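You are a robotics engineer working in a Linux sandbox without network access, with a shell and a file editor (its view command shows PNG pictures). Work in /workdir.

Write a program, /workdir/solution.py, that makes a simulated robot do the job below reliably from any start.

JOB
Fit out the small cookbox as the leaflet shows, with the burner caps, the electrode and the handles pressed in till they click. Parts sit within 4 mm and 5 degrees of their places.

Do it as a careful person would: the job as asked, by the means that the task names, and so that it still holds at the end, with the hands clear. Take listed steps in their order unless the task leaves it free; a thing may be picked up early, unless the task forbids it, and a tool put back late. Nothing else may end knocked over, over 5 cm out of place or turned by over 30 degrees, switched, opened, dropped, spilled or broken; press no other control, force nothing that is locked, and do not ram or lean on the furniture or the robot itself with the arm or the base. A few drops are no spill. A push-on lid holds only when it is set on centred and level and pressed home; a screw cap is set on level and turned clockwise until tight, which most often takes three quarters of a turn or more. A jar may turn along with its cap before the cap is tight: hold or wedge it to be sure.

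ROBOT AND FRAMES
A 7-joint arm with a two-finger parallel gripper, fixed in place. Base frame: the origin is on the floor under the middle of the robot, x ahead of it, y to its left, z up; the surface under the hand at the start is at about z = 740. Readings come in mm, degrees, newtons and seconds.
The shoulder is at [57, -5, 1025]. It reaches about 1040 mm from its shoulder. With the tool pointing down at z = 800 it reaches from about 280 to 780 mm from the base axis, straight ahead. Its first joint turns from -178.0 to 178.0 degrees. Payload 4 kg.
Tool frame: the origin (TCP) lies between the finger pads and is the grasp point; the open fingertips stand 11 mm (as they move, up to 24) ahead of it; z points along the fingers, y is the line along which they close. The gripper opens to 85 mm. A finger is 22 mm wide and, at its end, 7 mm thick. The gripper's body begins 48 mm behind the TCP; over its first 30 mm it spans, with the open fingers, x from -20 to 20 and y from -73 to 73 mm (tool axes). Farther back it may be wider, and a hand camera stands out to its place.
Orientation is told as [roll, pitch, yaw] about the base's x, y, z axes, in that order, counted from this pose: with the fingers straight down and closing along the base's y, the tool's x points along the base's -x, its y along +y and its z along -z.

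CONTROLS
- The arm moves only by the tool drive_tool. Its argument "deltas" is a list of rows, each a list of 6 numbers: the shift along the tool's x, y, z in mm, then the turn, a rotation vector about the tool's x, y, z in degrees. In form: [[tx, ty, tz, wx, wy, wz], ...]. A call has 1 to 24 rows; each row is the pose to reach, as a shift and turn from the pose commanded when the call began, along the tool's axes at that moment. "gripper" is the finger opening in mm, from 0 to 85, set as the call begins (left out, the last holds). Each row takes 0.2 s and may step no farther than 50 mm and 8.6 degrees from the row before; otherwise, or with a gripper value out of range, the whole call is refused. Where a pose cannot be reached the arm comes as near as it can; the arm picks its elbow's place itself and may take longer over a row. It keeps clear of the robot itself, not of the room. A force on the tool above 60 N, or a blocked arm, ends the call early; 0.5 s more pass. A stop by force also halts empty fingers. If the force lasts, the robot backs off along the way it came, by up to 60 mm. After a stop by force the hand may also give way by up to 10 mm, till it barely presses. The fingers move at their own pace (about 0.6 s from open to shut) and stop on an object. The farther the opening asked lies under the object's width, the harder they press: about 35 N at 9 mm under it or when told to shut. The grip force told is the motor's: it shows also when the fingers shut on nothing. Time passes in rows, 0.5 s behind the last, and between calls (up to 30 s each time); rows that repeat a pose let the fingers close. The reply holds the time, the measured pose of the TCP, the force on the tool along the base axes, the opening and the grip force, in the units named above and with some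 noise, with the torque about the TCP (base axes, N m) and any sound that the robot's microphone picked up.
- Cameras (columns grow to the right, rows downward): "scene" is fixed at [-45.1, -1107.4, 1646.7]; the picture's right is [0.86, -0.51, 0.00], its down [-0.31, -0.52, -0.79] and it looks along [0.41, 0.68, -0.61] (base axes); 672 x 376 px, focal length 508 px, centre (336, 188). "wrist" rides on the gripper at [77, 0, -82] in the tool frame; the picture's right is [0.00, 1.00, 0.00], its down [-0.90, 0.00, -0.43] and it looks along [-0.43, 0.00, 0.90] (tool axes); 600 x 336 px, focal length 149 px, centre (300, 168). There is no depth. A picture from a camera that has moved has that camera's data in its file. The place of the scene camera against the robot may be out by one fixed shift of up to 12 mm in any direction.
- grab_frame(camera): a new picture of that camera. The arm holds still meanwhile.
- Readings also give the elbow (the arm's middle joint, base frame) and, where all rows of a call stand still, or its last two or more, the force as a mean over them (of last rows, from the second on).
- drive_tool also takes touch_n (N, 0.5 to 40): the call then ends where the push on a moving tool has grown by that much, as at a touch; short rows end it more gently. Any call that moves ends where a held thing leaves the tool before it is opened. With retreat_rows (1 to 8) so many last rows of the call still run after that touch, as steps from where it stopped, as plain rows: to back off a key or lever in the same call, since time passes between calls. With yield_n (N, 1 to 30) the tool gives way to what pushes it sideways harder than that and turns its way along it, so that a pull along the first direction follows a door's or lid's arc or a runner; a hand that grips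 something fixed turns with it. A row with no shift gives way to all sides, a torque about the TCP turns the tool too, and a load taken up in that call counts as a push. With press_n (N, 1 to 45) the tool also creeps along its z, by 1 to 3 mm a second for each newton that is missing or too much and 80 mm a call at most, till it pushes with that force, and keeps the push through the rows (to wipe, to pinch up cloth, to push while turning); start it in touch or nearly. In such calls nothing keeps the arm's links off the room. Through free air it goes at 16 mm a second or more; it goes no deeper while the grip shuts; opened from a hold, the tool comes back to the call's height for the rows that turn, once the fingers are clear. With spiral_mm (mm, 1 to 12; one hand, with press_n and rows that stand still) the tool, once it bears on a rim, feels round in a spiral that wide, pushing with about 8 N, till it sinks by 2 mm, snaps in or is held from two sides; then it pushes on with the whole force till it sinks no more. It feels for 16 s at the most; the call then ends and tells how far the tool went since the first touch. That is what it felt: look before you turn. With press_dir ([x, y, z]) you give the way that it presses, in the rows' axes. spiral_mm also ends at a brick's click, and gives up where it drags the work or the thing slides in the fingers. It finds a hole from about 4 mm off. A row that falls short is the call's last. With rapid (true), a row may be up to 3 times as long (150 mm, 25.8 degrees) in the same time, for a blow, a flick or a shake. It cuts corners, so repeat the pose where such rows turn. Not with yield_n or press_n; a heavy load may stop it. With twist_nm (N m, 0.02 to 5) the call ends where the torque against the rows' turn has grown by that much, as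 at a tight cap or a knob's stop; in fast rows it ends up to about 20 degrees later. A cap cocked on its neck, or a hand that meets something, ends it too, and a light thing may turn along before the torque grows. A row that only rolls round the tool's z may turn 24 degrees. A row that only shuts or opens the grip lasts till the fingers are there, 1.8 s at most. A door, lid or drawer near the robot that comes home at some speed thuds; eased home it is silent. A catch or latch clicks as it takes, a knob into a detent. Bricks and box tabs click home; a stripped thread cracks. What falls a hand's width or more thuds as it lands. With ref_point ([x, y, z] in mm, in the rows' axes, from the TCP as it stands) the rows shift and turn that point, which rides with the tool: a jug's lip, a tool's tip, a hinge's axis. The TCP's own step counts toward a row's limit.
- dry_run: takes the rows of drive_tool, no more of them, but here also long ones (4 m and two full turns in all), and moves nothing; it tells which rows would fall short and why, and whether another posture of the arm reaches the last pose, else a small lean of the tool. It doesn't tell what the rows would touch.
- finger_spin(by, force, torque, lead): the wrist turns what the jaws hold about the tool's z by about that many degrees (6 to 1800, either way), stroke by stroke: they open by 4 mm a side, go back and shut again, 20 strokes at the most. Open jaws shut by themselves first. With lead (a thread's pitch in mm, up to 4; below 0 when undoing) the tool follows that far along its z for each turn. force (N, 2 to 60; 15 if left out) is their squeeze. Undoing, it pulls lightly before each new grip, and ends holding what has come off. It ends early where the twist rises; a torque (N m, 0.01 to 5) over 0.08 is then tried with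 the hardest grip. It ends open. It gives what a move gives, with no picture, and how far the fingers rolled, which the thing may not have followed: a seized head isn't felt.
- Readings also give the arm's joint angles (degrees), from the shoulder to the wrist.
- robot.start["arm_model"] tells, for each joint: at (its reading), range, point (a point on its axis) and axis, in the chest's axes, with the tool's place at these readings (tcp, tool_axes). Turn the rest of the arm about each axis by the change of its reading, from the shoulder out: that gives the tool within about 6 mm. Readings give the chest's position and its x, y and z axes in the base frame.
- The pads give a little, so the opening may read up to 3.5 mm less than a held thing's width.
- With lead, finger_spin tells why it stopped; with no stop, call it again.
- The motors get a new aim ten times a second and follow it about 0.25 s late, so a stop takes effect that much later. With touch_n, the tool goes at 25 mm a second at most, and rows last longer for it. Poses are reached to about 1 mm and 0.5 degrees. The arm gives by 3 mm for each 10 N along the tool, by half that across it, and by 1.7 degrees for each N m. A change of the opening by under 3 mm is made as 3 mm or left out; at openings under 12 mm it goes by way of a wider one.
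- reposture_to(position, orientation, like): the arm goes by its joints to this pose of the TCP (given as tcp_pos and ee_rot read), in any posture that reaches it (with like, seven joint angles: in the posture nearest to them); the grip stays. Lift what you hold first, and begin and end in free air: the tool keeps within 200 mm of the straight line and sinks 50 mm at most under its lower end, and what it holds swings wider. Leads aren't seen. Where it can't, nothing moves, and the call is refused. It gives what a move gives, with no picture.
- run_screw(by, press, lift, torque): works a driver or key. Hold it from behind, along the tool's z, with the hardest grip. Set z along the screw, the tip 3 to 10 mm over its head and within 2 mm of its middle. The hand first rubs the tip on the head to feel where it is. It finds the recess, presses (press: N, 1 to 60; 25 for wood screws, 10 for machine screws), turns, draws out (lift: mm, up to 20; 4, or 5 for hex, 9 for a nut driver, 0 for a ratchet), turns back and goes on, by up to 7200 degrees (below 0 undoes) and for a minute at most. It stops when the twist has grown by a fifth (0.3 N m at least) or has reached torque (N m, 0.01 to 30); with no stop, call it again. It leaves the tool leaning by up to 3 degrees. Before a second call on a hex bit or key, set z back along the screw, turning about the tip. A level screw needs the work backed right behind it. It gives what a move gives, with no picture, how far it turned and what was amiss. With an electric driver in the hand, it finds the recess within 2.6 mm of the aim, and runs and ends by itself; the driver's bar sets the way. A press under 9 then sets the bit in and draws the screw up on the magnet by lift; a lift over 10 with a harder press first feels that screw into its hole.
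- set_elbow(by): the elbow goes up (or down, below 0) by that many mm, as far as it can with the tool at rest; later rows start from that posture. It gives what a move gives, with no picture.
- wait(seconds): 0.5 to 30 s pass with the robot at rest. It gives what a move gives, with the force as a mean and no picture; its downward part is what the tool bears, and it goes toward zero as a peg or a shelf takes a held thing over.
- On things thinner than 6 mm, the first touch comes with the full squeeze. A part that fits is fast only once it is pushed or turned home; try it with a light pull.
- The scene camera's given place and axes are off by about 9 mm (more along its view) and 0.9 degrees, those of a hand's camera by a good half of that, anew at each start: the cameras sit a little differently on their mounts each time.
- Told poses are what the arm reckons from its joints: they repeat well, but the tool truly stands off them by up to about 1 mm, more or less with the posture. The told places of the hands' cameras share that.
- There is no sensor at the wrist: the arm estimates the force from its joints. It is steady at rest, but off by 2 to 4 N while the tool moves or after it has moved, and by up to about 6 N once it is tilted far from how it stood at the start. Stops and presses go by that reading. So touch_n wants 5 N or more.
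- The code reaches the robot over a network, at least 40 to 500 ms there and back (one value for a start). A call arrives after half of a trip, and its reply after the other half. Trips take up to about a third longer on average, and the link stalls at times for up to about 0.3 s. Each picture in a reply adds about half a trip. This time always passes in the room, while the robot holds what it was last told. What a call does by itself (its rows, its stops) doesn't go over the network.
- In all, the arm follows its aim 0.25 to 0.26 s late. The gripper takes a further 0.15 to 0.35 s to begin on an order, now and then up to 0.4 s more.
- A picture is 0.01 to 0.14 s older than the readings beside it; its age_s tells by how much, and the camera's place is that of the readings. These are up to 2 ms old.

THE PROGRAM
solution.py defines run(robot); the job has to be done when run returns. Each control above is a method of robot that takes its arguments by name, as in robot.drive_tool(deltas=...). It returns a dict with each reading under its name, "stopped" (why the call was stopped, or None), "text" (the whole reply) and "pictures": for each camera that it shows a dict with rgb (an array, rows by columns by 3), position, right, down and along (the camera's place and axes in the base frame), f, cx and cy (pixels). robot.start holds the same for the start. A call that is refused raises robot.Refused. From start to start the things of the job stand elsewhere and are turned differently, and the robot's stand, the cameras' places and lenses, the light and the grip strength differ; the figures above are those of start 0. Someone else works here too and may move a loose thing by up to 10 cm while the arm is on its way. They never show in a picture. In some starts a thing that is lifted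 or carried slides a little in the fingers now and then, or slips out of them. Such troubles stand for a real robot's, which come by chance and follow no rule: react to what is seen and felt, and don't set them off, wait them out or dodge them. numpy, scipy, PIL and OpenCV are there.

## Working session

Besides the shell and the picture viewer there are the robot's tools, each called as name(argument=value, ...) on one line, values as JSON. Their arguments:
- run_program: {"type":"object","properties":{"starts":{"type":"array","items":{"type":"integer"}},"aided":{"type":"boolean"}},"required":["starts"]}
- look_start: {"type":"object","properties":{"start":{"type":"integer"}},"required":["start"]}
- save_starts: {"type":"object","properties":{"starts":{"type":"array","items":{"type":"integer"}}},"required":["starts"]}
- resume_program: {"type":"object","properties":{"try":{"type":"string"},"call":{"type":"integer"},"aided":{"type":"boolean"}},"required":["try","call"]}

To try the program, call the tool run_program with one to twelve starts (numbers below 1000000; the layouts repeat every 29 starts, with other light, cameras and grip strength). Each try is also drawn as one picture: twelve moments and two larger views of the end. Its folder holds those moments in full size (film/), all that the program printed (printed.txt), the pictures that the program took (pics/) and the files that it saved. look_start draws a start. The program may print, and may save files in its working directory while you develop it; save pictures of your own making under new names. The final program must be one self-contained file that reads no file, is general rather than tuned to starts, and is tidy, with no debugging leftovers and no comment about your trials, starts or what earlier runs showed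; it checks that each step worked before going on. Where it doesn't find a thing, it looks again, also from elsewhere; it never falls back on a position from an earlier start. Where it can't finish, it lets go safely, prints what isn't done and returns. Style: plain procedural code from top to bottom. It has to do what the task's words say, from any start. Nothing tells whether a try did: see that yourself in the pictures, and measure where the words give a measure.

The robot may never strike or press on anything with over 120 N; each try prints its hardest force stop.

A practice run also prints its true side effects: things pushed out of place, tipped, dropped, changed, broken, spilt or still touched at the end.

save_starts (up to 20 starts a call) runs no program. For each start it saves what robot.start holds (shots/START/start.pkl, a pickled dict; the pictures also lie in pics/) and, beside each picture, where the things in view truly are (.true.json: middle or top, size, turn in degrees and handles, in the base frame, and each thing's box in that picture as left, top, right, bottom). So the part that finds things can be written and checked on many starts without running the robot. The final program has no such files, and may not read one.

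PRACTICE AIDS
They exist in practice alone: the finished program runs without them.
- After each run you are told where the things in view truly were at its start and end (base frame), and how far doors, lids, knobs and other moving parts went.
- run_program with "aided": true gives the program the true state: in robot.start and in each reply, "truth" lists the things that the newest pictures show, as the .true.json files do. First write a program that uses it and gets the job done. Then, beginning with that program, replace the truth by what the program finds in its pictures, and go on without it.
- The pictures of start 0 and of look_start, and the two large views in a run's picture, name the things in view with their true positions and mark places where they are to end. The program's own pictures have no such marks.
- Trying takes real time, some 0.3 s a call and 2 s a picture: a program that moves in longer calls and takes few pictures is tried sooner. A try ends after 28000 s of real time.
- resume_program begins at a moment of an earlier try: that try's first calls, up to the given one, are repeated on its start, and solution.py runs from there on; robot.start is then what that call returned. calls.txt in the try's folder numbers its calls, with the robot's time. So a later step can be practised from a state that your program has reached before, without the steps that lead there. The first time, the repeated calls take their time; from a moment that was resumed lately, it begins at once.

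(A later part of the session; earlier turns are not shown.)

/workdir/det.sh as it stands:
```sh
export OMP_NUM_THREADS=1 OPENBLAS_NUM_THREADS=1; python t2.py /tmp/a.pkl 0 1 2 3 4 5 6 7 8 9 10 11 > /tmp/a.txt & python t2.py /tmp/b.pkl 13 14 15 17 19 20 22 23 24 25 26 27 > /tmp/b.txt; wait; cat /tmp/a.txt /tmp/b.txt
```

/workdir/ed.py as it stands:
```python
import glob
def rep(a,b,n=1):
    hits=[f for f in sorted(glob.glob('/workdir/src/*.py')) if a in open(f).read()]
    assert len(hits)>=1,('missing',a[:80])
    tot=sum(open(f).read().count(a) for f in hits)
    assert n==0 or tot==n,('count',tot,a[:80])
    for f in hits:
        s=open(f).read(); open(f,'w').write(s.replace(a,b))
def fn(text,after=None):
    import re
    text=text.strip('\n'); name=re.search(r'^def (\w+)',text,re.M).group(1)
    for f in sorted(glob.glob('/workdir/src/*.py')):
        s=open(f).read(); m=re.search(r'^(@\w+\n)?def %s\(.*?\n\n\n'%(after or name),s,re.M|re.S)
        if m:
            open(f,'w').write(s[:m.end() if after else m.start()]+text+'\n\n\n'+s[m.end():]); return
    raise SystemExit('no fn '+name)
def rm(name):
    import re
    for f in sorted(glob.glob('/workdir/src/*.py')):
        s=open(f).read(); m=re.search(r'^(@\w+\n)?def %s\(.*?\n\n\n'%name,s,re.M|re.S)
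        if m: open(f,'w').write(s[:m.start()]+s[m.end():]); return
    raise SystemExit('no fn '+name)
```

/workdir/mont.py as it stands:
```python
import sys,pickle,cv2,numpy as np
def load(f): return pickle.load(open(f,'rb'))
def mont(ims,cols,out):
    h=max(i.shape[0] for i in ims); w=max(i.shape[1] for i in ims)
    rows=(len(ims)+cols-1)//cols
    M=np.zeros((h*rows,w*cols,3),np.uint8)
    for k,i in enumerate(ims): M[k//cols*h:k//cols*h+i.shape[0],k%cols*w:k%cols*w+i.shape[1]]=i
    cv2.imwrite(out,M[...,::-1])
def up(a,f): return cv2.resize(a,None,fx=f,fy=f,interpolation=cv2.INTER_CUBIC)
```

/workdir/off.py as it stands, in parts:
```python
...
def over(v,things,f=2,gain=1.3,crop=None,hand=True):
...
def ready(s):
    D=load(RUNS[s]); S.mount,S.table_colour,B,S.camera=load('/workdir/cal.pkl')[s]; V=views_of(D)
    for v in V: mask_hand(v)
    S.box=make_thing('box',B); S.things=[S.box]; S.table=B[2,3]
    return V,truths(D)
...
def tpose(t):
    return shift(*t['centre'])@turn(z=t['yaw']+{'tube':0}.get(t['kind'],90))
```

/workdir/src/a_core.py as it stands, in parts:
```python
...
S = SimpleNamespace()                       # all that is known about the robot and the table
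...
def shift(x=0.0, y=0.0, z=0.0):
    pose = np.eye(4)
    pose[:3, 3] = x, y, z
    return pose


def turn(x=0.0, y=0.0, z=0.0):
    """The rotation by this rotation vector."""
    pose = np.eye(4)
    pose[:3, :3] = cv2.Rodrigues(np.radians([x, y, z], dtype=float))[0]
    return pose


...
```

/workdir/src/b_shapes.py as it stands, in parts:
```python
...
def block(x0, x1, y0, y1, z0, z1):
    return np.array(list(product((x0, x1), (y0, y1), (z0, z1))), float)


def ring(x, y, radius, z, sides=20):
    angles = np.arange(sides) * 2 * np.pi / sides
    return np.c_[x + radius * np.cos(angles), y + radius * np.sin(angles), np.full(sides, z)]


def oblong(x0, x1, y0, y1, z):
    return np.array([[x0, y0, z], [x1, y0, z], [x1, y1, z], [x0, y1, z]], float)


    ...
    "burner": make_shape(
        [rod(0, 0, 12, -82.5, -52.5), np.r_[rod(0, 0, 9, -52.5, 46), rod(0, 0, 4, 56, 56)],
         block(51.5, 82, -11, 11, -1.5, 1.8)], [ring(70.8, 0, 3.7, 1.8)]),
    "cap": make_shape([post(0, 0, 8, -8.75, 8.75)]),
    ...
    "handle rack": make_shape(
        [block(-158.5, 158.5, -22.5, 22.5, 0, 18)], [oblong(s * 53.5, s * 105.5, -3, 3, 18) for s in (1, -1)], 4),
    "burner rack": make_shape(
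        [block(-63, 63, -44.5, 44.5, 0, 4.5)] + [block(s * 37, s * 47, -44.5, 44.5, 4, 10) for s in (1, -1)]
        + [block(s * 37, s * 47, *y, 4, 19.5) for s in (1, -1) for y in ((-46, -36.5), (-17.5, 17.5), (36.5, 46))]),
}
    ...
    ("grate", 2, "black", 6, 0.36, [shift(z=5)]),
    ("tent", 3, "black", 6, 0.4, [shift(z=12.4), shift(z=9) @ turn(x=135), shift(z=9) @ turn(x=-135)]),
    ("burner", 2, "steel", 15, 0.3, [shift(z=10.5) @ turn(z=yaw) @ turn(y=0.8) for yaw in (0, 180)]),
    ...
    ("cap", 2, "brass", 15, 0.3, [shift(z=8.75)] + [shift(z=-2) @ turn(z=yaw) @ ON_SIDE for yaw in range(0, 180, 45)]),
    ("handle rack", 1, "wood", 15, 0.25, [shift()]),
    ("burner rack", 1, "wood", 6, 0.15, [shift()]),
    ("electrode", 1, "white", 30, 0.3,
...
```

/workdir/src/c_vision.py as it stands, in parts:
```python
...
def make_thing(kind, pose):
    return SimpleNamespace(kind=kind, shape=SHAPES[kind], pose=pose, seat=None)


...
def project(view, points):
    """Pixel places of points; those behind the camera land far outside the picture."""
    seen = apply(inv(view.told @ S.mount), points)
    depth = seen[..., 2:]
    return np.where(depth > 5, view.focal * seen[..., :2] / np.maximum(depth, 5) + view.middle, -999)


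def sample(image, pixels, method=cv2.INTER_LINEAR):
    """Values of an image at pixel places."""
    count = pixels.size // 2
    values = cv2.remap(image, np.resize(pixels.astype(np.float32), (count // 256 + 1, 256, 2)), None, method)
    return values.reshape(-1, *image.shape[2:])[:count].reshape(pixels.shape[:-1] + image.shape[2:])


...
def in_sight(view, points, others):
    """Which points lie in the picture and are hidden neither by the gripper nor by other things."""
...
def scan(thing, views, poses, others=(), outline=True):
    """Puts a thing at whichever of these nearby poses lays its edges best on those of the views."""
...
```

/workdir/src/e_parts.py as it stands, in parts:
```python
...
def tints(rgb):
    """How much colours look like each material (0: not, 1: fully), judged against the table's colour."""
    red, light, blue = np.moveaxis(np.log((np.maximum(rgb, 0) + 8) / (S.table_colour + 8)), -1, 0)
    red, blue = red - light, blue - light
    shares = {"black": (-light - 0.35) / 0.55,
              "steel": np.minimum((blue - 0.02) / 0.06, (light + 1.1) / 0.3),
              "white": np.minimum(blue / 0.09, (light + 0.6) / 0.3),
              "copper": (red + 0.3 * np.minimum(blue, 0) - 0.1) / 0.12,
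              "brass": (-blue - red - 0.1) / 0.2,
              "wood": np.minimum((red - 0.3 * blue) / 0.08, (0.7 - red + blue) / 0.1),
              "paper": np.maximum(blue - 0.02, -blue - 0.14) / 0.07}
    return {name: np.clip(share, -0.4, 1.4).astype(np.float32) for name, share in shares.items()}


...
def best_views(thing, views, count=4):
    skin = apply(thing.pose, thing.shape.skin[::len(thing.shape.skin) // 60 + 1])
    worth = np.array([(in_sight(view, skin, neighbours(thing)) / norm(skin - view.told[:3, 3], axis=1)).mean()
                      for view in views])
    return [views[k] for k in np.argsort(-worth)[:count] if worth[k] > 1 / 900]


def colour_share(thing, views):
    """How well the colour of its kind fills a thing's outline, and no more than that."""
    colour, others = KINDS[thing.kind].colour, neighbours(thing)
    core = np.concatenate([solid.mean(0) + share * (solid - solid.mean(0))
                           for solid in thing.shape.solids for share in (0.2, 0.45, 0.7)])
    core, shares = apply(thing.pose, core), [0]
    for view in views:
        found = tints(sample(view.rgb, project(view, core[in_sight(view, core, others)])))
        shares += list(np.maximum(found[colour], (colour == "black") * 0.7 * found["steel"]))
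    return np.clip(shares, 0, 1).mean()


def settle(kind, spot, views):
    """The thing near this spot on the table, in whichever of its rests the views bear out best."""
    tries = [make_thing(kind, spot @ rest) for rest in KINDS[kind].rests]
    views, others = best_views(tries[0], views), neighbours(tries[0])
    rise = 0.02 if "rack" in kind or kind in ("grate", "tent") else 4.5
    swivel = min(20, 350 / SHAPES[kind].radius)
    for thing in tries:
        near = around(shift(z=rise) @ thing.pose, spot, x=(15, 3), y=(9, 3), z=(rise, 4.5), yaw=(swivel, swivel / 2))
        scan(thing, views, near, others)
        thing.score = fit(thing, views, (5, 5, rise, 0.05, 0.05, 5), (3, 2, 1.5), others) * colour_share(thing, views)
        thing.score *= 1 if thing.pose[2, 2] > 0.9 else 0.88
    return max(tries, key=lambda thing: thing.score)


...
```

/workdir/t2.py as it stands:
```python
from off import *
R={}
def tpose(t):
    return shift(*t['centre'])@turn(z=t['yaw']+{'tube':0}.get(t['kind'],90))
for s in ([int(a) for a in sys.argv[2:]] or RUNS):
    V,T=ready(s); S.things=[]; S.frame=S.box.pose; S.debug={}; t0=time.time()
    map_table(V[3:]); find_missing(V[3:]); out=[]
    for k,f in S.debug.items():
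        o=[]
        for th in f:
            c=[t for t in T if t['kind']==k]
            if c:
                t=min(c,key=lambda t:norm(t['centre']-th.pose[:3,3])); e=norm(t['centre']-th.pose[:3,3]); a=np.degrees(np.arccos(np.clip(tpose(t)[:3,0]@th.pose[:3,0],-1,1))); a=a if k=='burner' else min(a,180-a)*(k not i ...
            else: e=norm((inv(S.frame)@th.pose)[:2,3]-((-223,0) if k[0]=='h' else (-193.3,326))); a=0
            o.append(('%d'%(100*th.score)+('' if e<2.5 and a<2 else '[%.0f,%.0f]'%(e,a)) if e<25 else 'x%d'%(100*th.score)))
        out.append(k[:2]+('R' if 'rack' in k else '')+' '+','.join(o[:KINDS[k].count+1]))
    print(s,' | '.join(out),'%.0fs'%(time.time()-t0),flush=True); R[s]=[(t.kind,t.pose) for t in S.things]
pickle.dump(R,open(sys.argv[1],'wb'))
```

View /workdir/v/a.png

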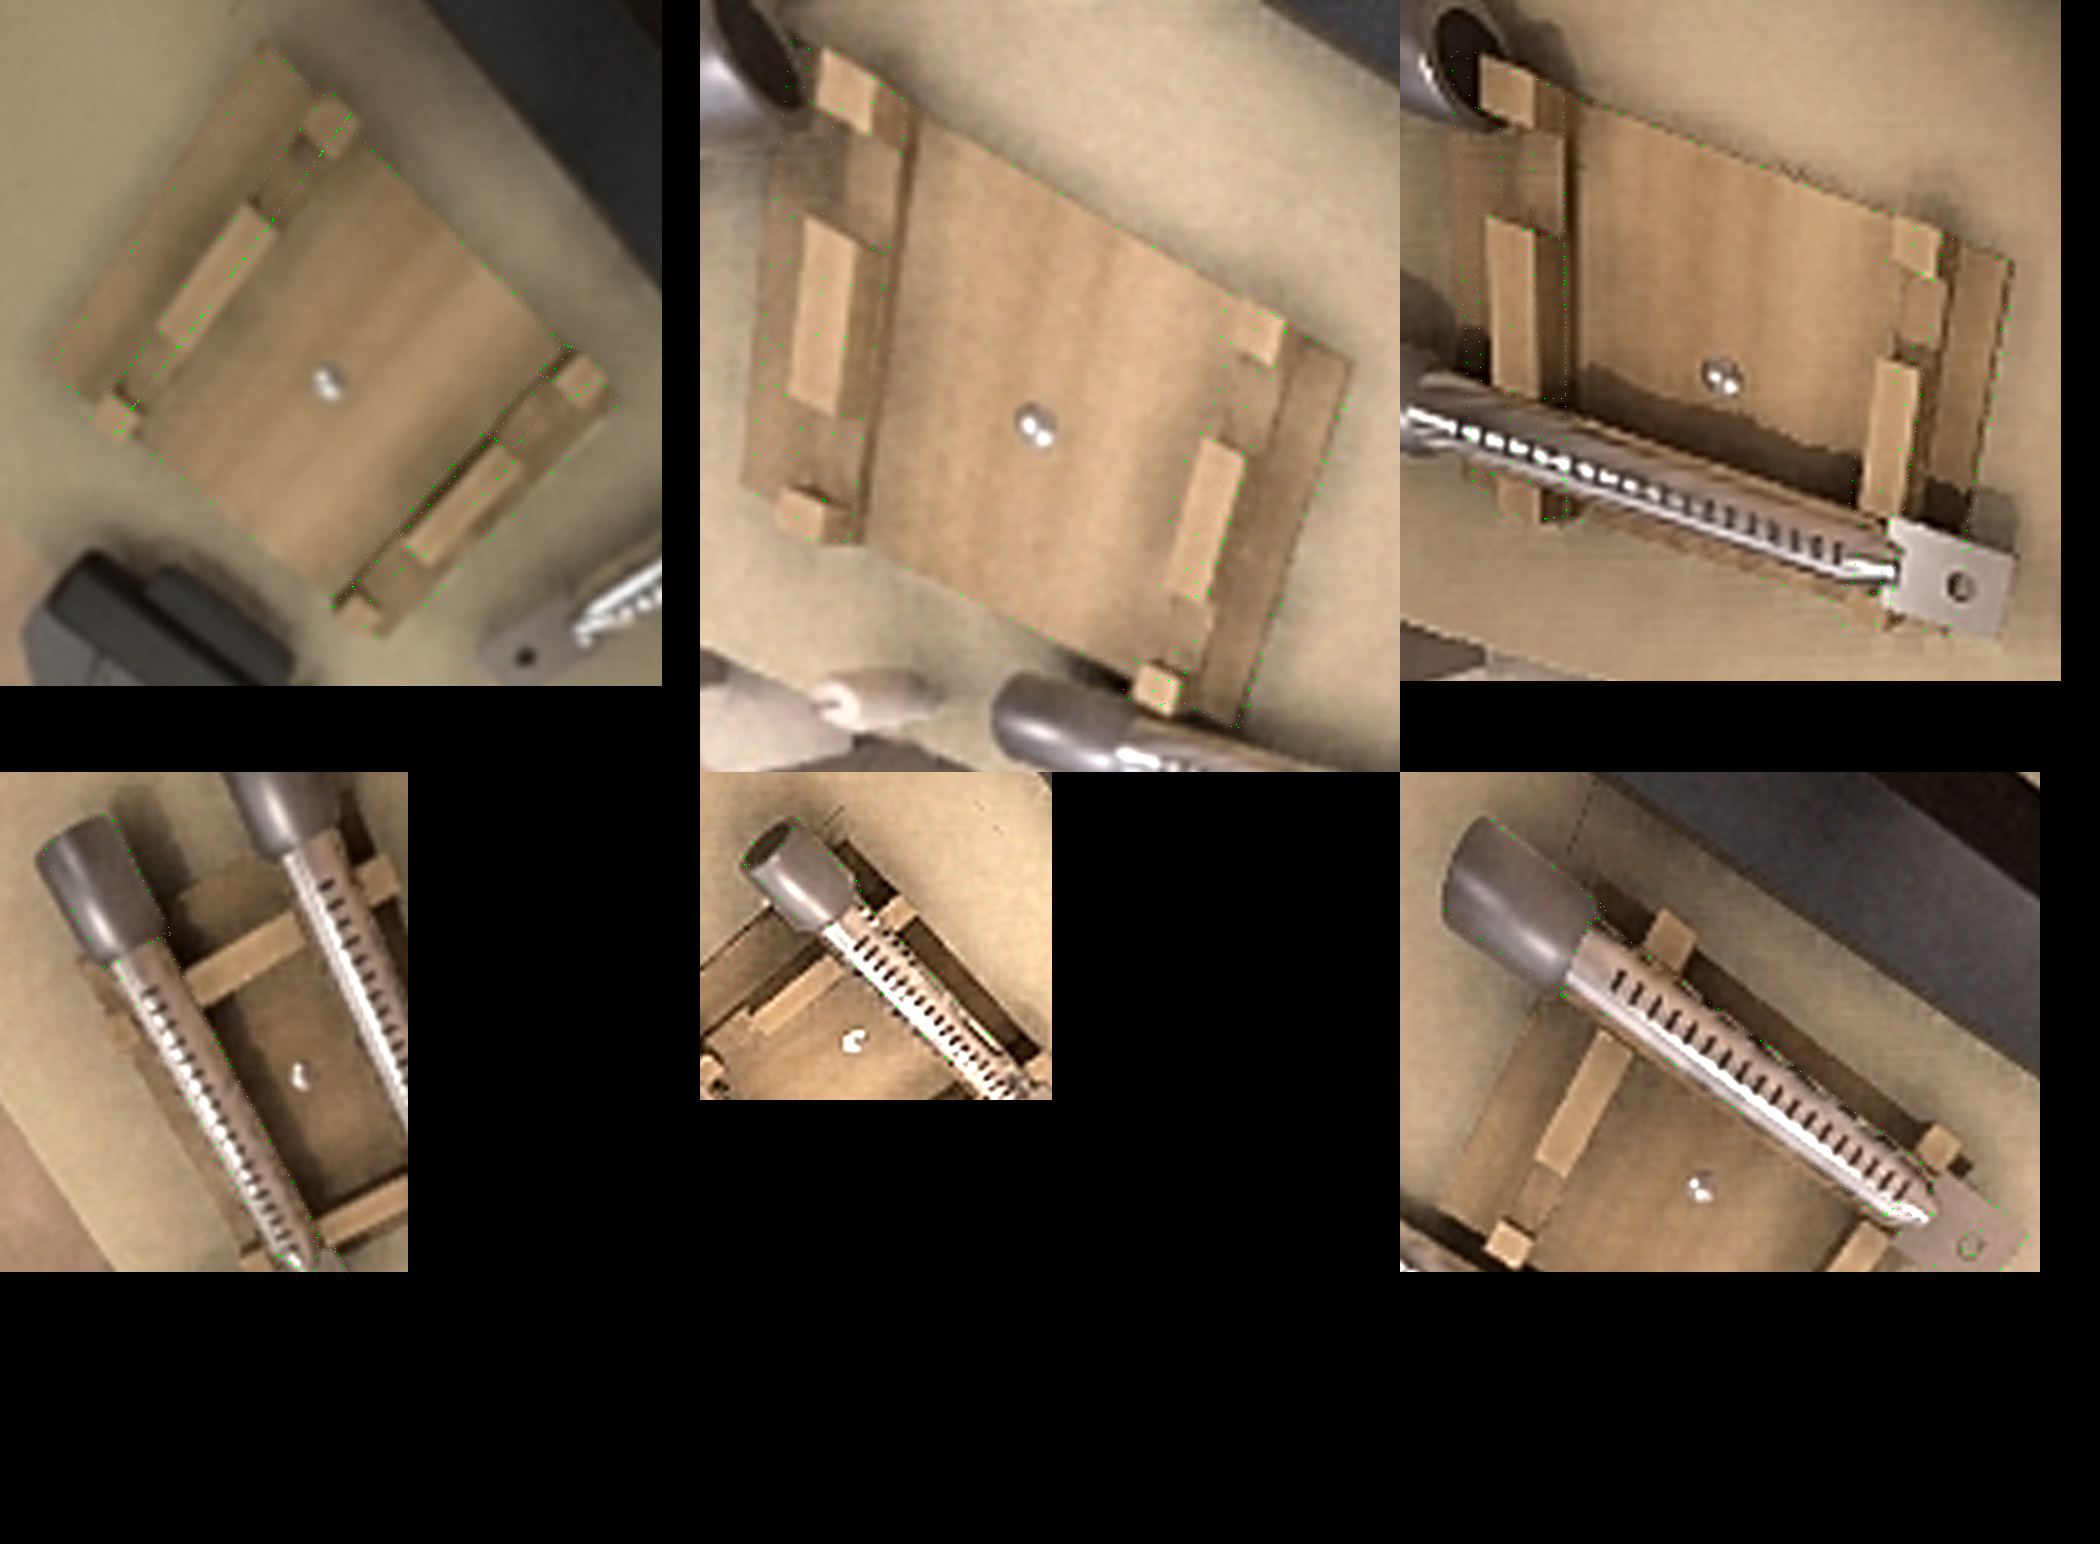

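```bash
cd /workdir && python - <<'E'
from ed import *
rep('''        [block(-63, 63, -44.5, 44.5, 0, 4.5)] + [block(s * 37, s * 47, -44.5, 44.5, 4, 10) for s in (1, -1)]
        + [block(s * 37, s * 47, *y, 4, 19.5) for s in (1, -1) for y in ((-46, -36.5), (-17.5, 17.5), (36.5, 46))]),''',
'''        [block(-63, 63, -45.5, 45.5, 0, 4.2)] + [block(x - 5, x + 5, -45.5, 45.5, 4, 10) for x in (-47, 37)]
        + [block(x - 5, x + 5, *y, 4, 20.5) for x in (-47, 37) for y in ((-45.5, -36.5), (-17.3, 17.3), (36.5, 45.5))]),''')
rep('("burner rack", 1, "wood", 6, 0.15, [shift()])','("burner rack", 1, "wood", 6, 0.2, [shift(), turn(z=180)])')
rep('("handle rack", 1, "wood", 15, 0.25, [shift()])','("handle rack", 1, "wood", 15, 0.3, [shift(), turn(z=180)])')
rep('[block(-158.5, 158.5, -22.5, 22.5, 0, 18)], [oblong(s * 53.5, s * 105.5, -3, 3, 18) for s in (1, -1)], 4)','[block(-158, 158, -22.3, 22.3, 0, 17.2)], [oblong(x - 26, x + 26, -2.9, 2.9, 17.2) for x in (-81.7, 77.5)], 4)')
rep('''[rod(0, 0, 12, -82.5, -52.5), np.r_[rod(0, 0, 9, -52.5, 46), rod(0, 0, 4, 56, 56)],
         block(51.5, 82, -11, 11, -1.5, 1.8)], [ring(70.8, 0, 3.7, 1.8)])''','''[np.r_[rod(0, 0, 11.4, -82.5, -58), rod(0, 0, 9, -52, -52)], np.r_[rod(0, 0, 8.3, -52.5, 46), rod(0, 0, 3, 56, 56)],
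         block(52.3, 82.3, -10.8, 10.8, -1.5, 1.6)], [ring(70.8, 0, 3.5, 1.6)])''')
rep('''    return {name: np.clip(share''','''    shares["glossy"] = np.maximum(shares["black"], np.minimum(shares["steel"], 0.8))
    return {name: np.clip(share''')
rep('("tent", 3, "black"','("tent", 3, "glossy"')
rep('''        found = tints(sample(view.rgb, project(view, core[in_sight(view, core, others)])))
        shares += list(np.maximum(found[colour], (colour == "black") * 0.7 * found["steel"]))
''','''        shares += list(tints(sample(view.rgb, project(view, core[in_sight(view, core, others)])))[colour])
''')
rep('''        scan(thing, views, near, others)
''','''        scan(thing, views, near, others, outline="rack" not in kind)
''')
E
bash det.sh | sed 's/^\([0-9]*\) gr[^|]*|/\1/'
```

```text
0 te 59,56,43 | bu 39[4,1],37 | ha 63,59 | tu 60 | ca 66,63 | haR 21[10,0],x9 | buR 15[23,0],13[22,0] | el 20,x6 23s
1 te 63,61,32,x25 | bu 44,34 | ha 53,50 | tu 57 | ca 59,59[3,0] | haR 44 | buR 34 | el 23,x6 21s
2 te 64,56,50 | bu 48,39 | ha 66,66 | tu 63 | ca 77,72 | haR 66 | buR 35 | el 24,x9 19s
3 te 61,59,40 | bu 41,31 | ha 58,52 | tu 64 | ca 76,73 | haR 16[4,0],x14 | buR 24[22,0] | el 35 15s
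4 te 58,54,32,x20 | bu 43,37 | ha 57,57 | tu 11[6,7],6[6,17] | ca 56,48 | haR 42,x15 | buR 27 | el x11,11 22s
5 te 51,49,43 | bu 49,37 | ha 54,49[2,17],x32 | tu 62 | ca 67[3,0],64[3,0] | haR 45 | buR 31,x3 | el 17,x3 22s
6 te 55,50,48 | bu 48[3,1],36 | ha 66,58 | tu 51 | ca 64,60 | haR 50 | buR 42,x4 | el 23,x14 21s
7 te 56[3,0],51,48[3,0] | bu 40[4,2],21[10,2],x9 | ha 73,50,x34 | tu 32 | ca 68[3,0],67 | haR 55 | buR 39 | el x34,27 16s
8 te 62,59,45 | bu 45,40 | ha 53,51 | tu 69 | ca 75,75 | haR 30[10,0] | buR 23[24,0] | el 30 14s
9 te 65,63,46 | bu 47,34 | ha 73,55 | tu 65 | ca 78,72 | haR 35[10,0] | buR 43,x12 | el 20,x8 20s
10 te 63,59,55 | bu 52,44 | ha 64,49,x27 | tu 26,x8 | ca 73,71 | haR 62 | buR 15[23,0],x15 | el 26,x8 23s
11 te 54,47,44[3,1] | bu 49,41 | ha 55,54[2,33] | tu 73 | ca 68[3,0],67[3,0] | haR 60 | buR 41,x3 | el 15,x7 19s
13 te 59,58,42 | bu 44,36 | ha 53,44[1,13],x18 | tu 64 | ca 69,57[3,0] | haR 48 | buR 14[3,0],x3 | el 11[6,0],x9 24s
14 te 69,59,35,x16 | bu 42,34[5,2] | ha 58,47,x15 | tu 56 | ca 63,62 | haR 57 | buR 10[23,0],9[24,0] | el 27,x9 26s
15 te 64,51[3,0],45[3,0] | bu 56,34 | ha 68,59 | tu 82 | ca 68,51 | haR 57,x6 | buR 40 | el 34 15s
17 te 67,47,47 | bu 55,44[3,1] | ha 64,61 | tu 67 | ca 67[3,0],67[3,0] | haR 41,x18 | buR 35 | el 23,x8 18s
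19 te 71,60,45 | bu 49,46 | ha 68,53[1,3] | tu 61 | ca 68,66 | haR 60,x14 | buR 15[25,0],x15 | el 30 17s
20 te 59,57,30[2,2],x17 | bu 50,40 | ha 69,42[3,3],x29 | tu 59 | ca 71,69 | haR 52 | buR 37,x4 | el 24,x12 23s
22 te 72,60,50 | bu 58,54 | ha 69,54 | tu 74 | ca 77,71 | haR 56 | buR x15,x13 | el 40 17s
23 te 61,47,38,x18 | bu 52,45 | ha 59,44[2,23],x21 | tu 69 | ca 69,61 | haR 49 | buR 32,x9 | el 21,x8 22s
24 te 61,50,46 | bu 56,43[3,1] | ha 58,54 | tu 67 | ca 70,66 | haR 14[4,0],x14 | buR 11[15,0],10[22,0] | el 29,x8 22s
25 te 56,55,45 | bu 53,44 | ha 62,54 | tu 71 | ca 69,64 | haR 50,x9 | buR 42 | el 34 16s
26 te 66,60,x28,25[7,1] | bu 44,43 | ha 71,45,x44 | tu 71 | ca 72,69 | haR 21[10,0],x14 | buR x24 | el 32,x3 19s
27 te 58,48,43 | bu 44[3,1],40 | ha 58,50 | tu 68 | ca 65 | haR 40,x19 | buR 20[25,0] | el 25,x8 18s
```

```bash
cd /workdir && python - <<'E'
from off import *
R={**load('/tmp/a.pkl'),**load('/tmp/b.pkl')}; ims=[]
for s,kind,n in((26,'tent',2),(20,'tent',2),(7,'burner',1),(4,'tube',0),(27,'cap',-1)):
    V,T=ready(s); S.things=[make_thing(*a) for a in R[s]]; th=[t for t in S.things if t.kind==kind][n]
    if s in(26,27):
        t=max([t for t in T if t['kind']==kind],key=lambda t:min(norm(t['centre']-o.pose[:3,3]) for o in S.things if o.kind==kind)); print((inv(S.box.pose)@th.pose)[:3,3]); th=make_thing(kind,tpose(t))
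    vs=best_views(th,V[3:]); vs=(vs*4)[:4]
    ims+=[over(v,[th],4,crop=(th.pose[:3,3],480,260)) for v in vs]
mont(ims,4,'v/a.png')
E
```

```text
[ 61.98 224.31  12.4 ]Traceback (most recent call last):
  File "<stdin>", line 4, in <module>
IndexError: list index out of range
```

View /workdir/v/a.png

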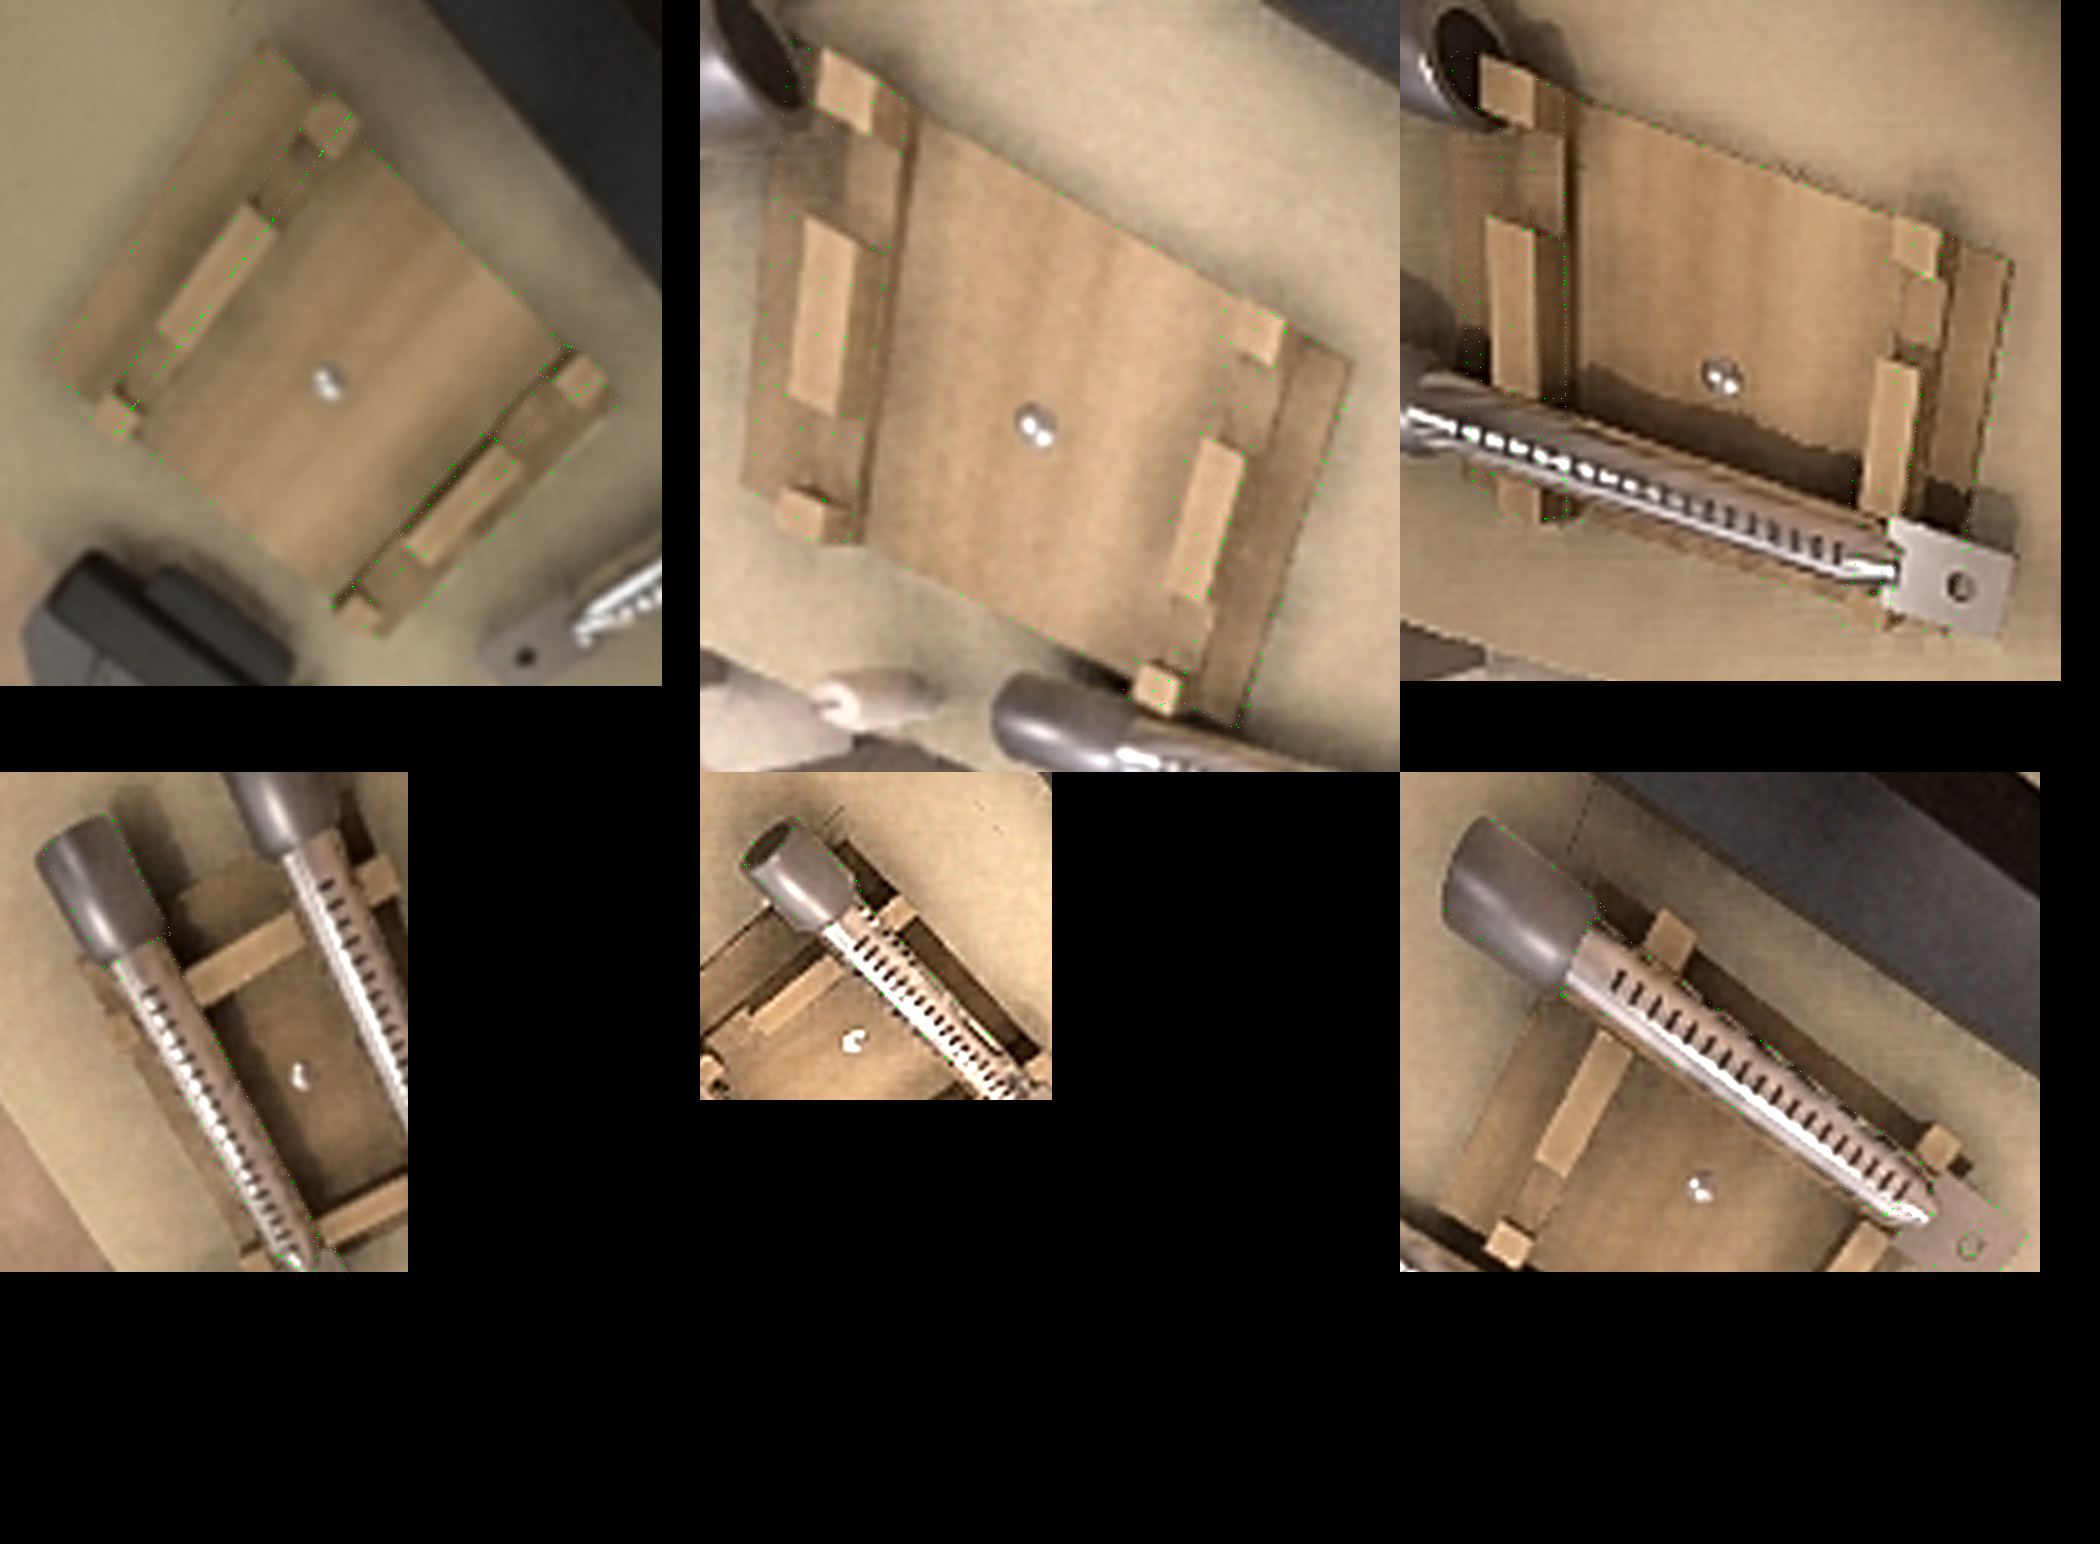

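```bash
cd /workdir && rm v/a.png && python - <<'E'
from off import *
R={**load('/tmp/a.pkl'),**load('/tmp/b.pkl')}; ims=[]
for s,kind in((26,'tent'),(7,'burner'),(4,'tube'),(27,'cap')):
    V,T=ready(s); S.things=[make_thing(*a) for a in R[s]]
    t=max([t for t in T if t['kind']==kind],key=lambda t:min([999]+[norm(t['centre']-o.pose[:3,3]) for o in S.things if o.kind==kind])); th=make_thing(kind,tpose(t)); S.things=[]
    vs=best_views(th,V[3:]); vs=(vs*4)[:4]
    ims+=[over(v,[th],3,crop=(th.pose[:3,3],360,170)) for v in vs]
mont(ims,4,'v/a.png')
E
```

```text
(no output)
```

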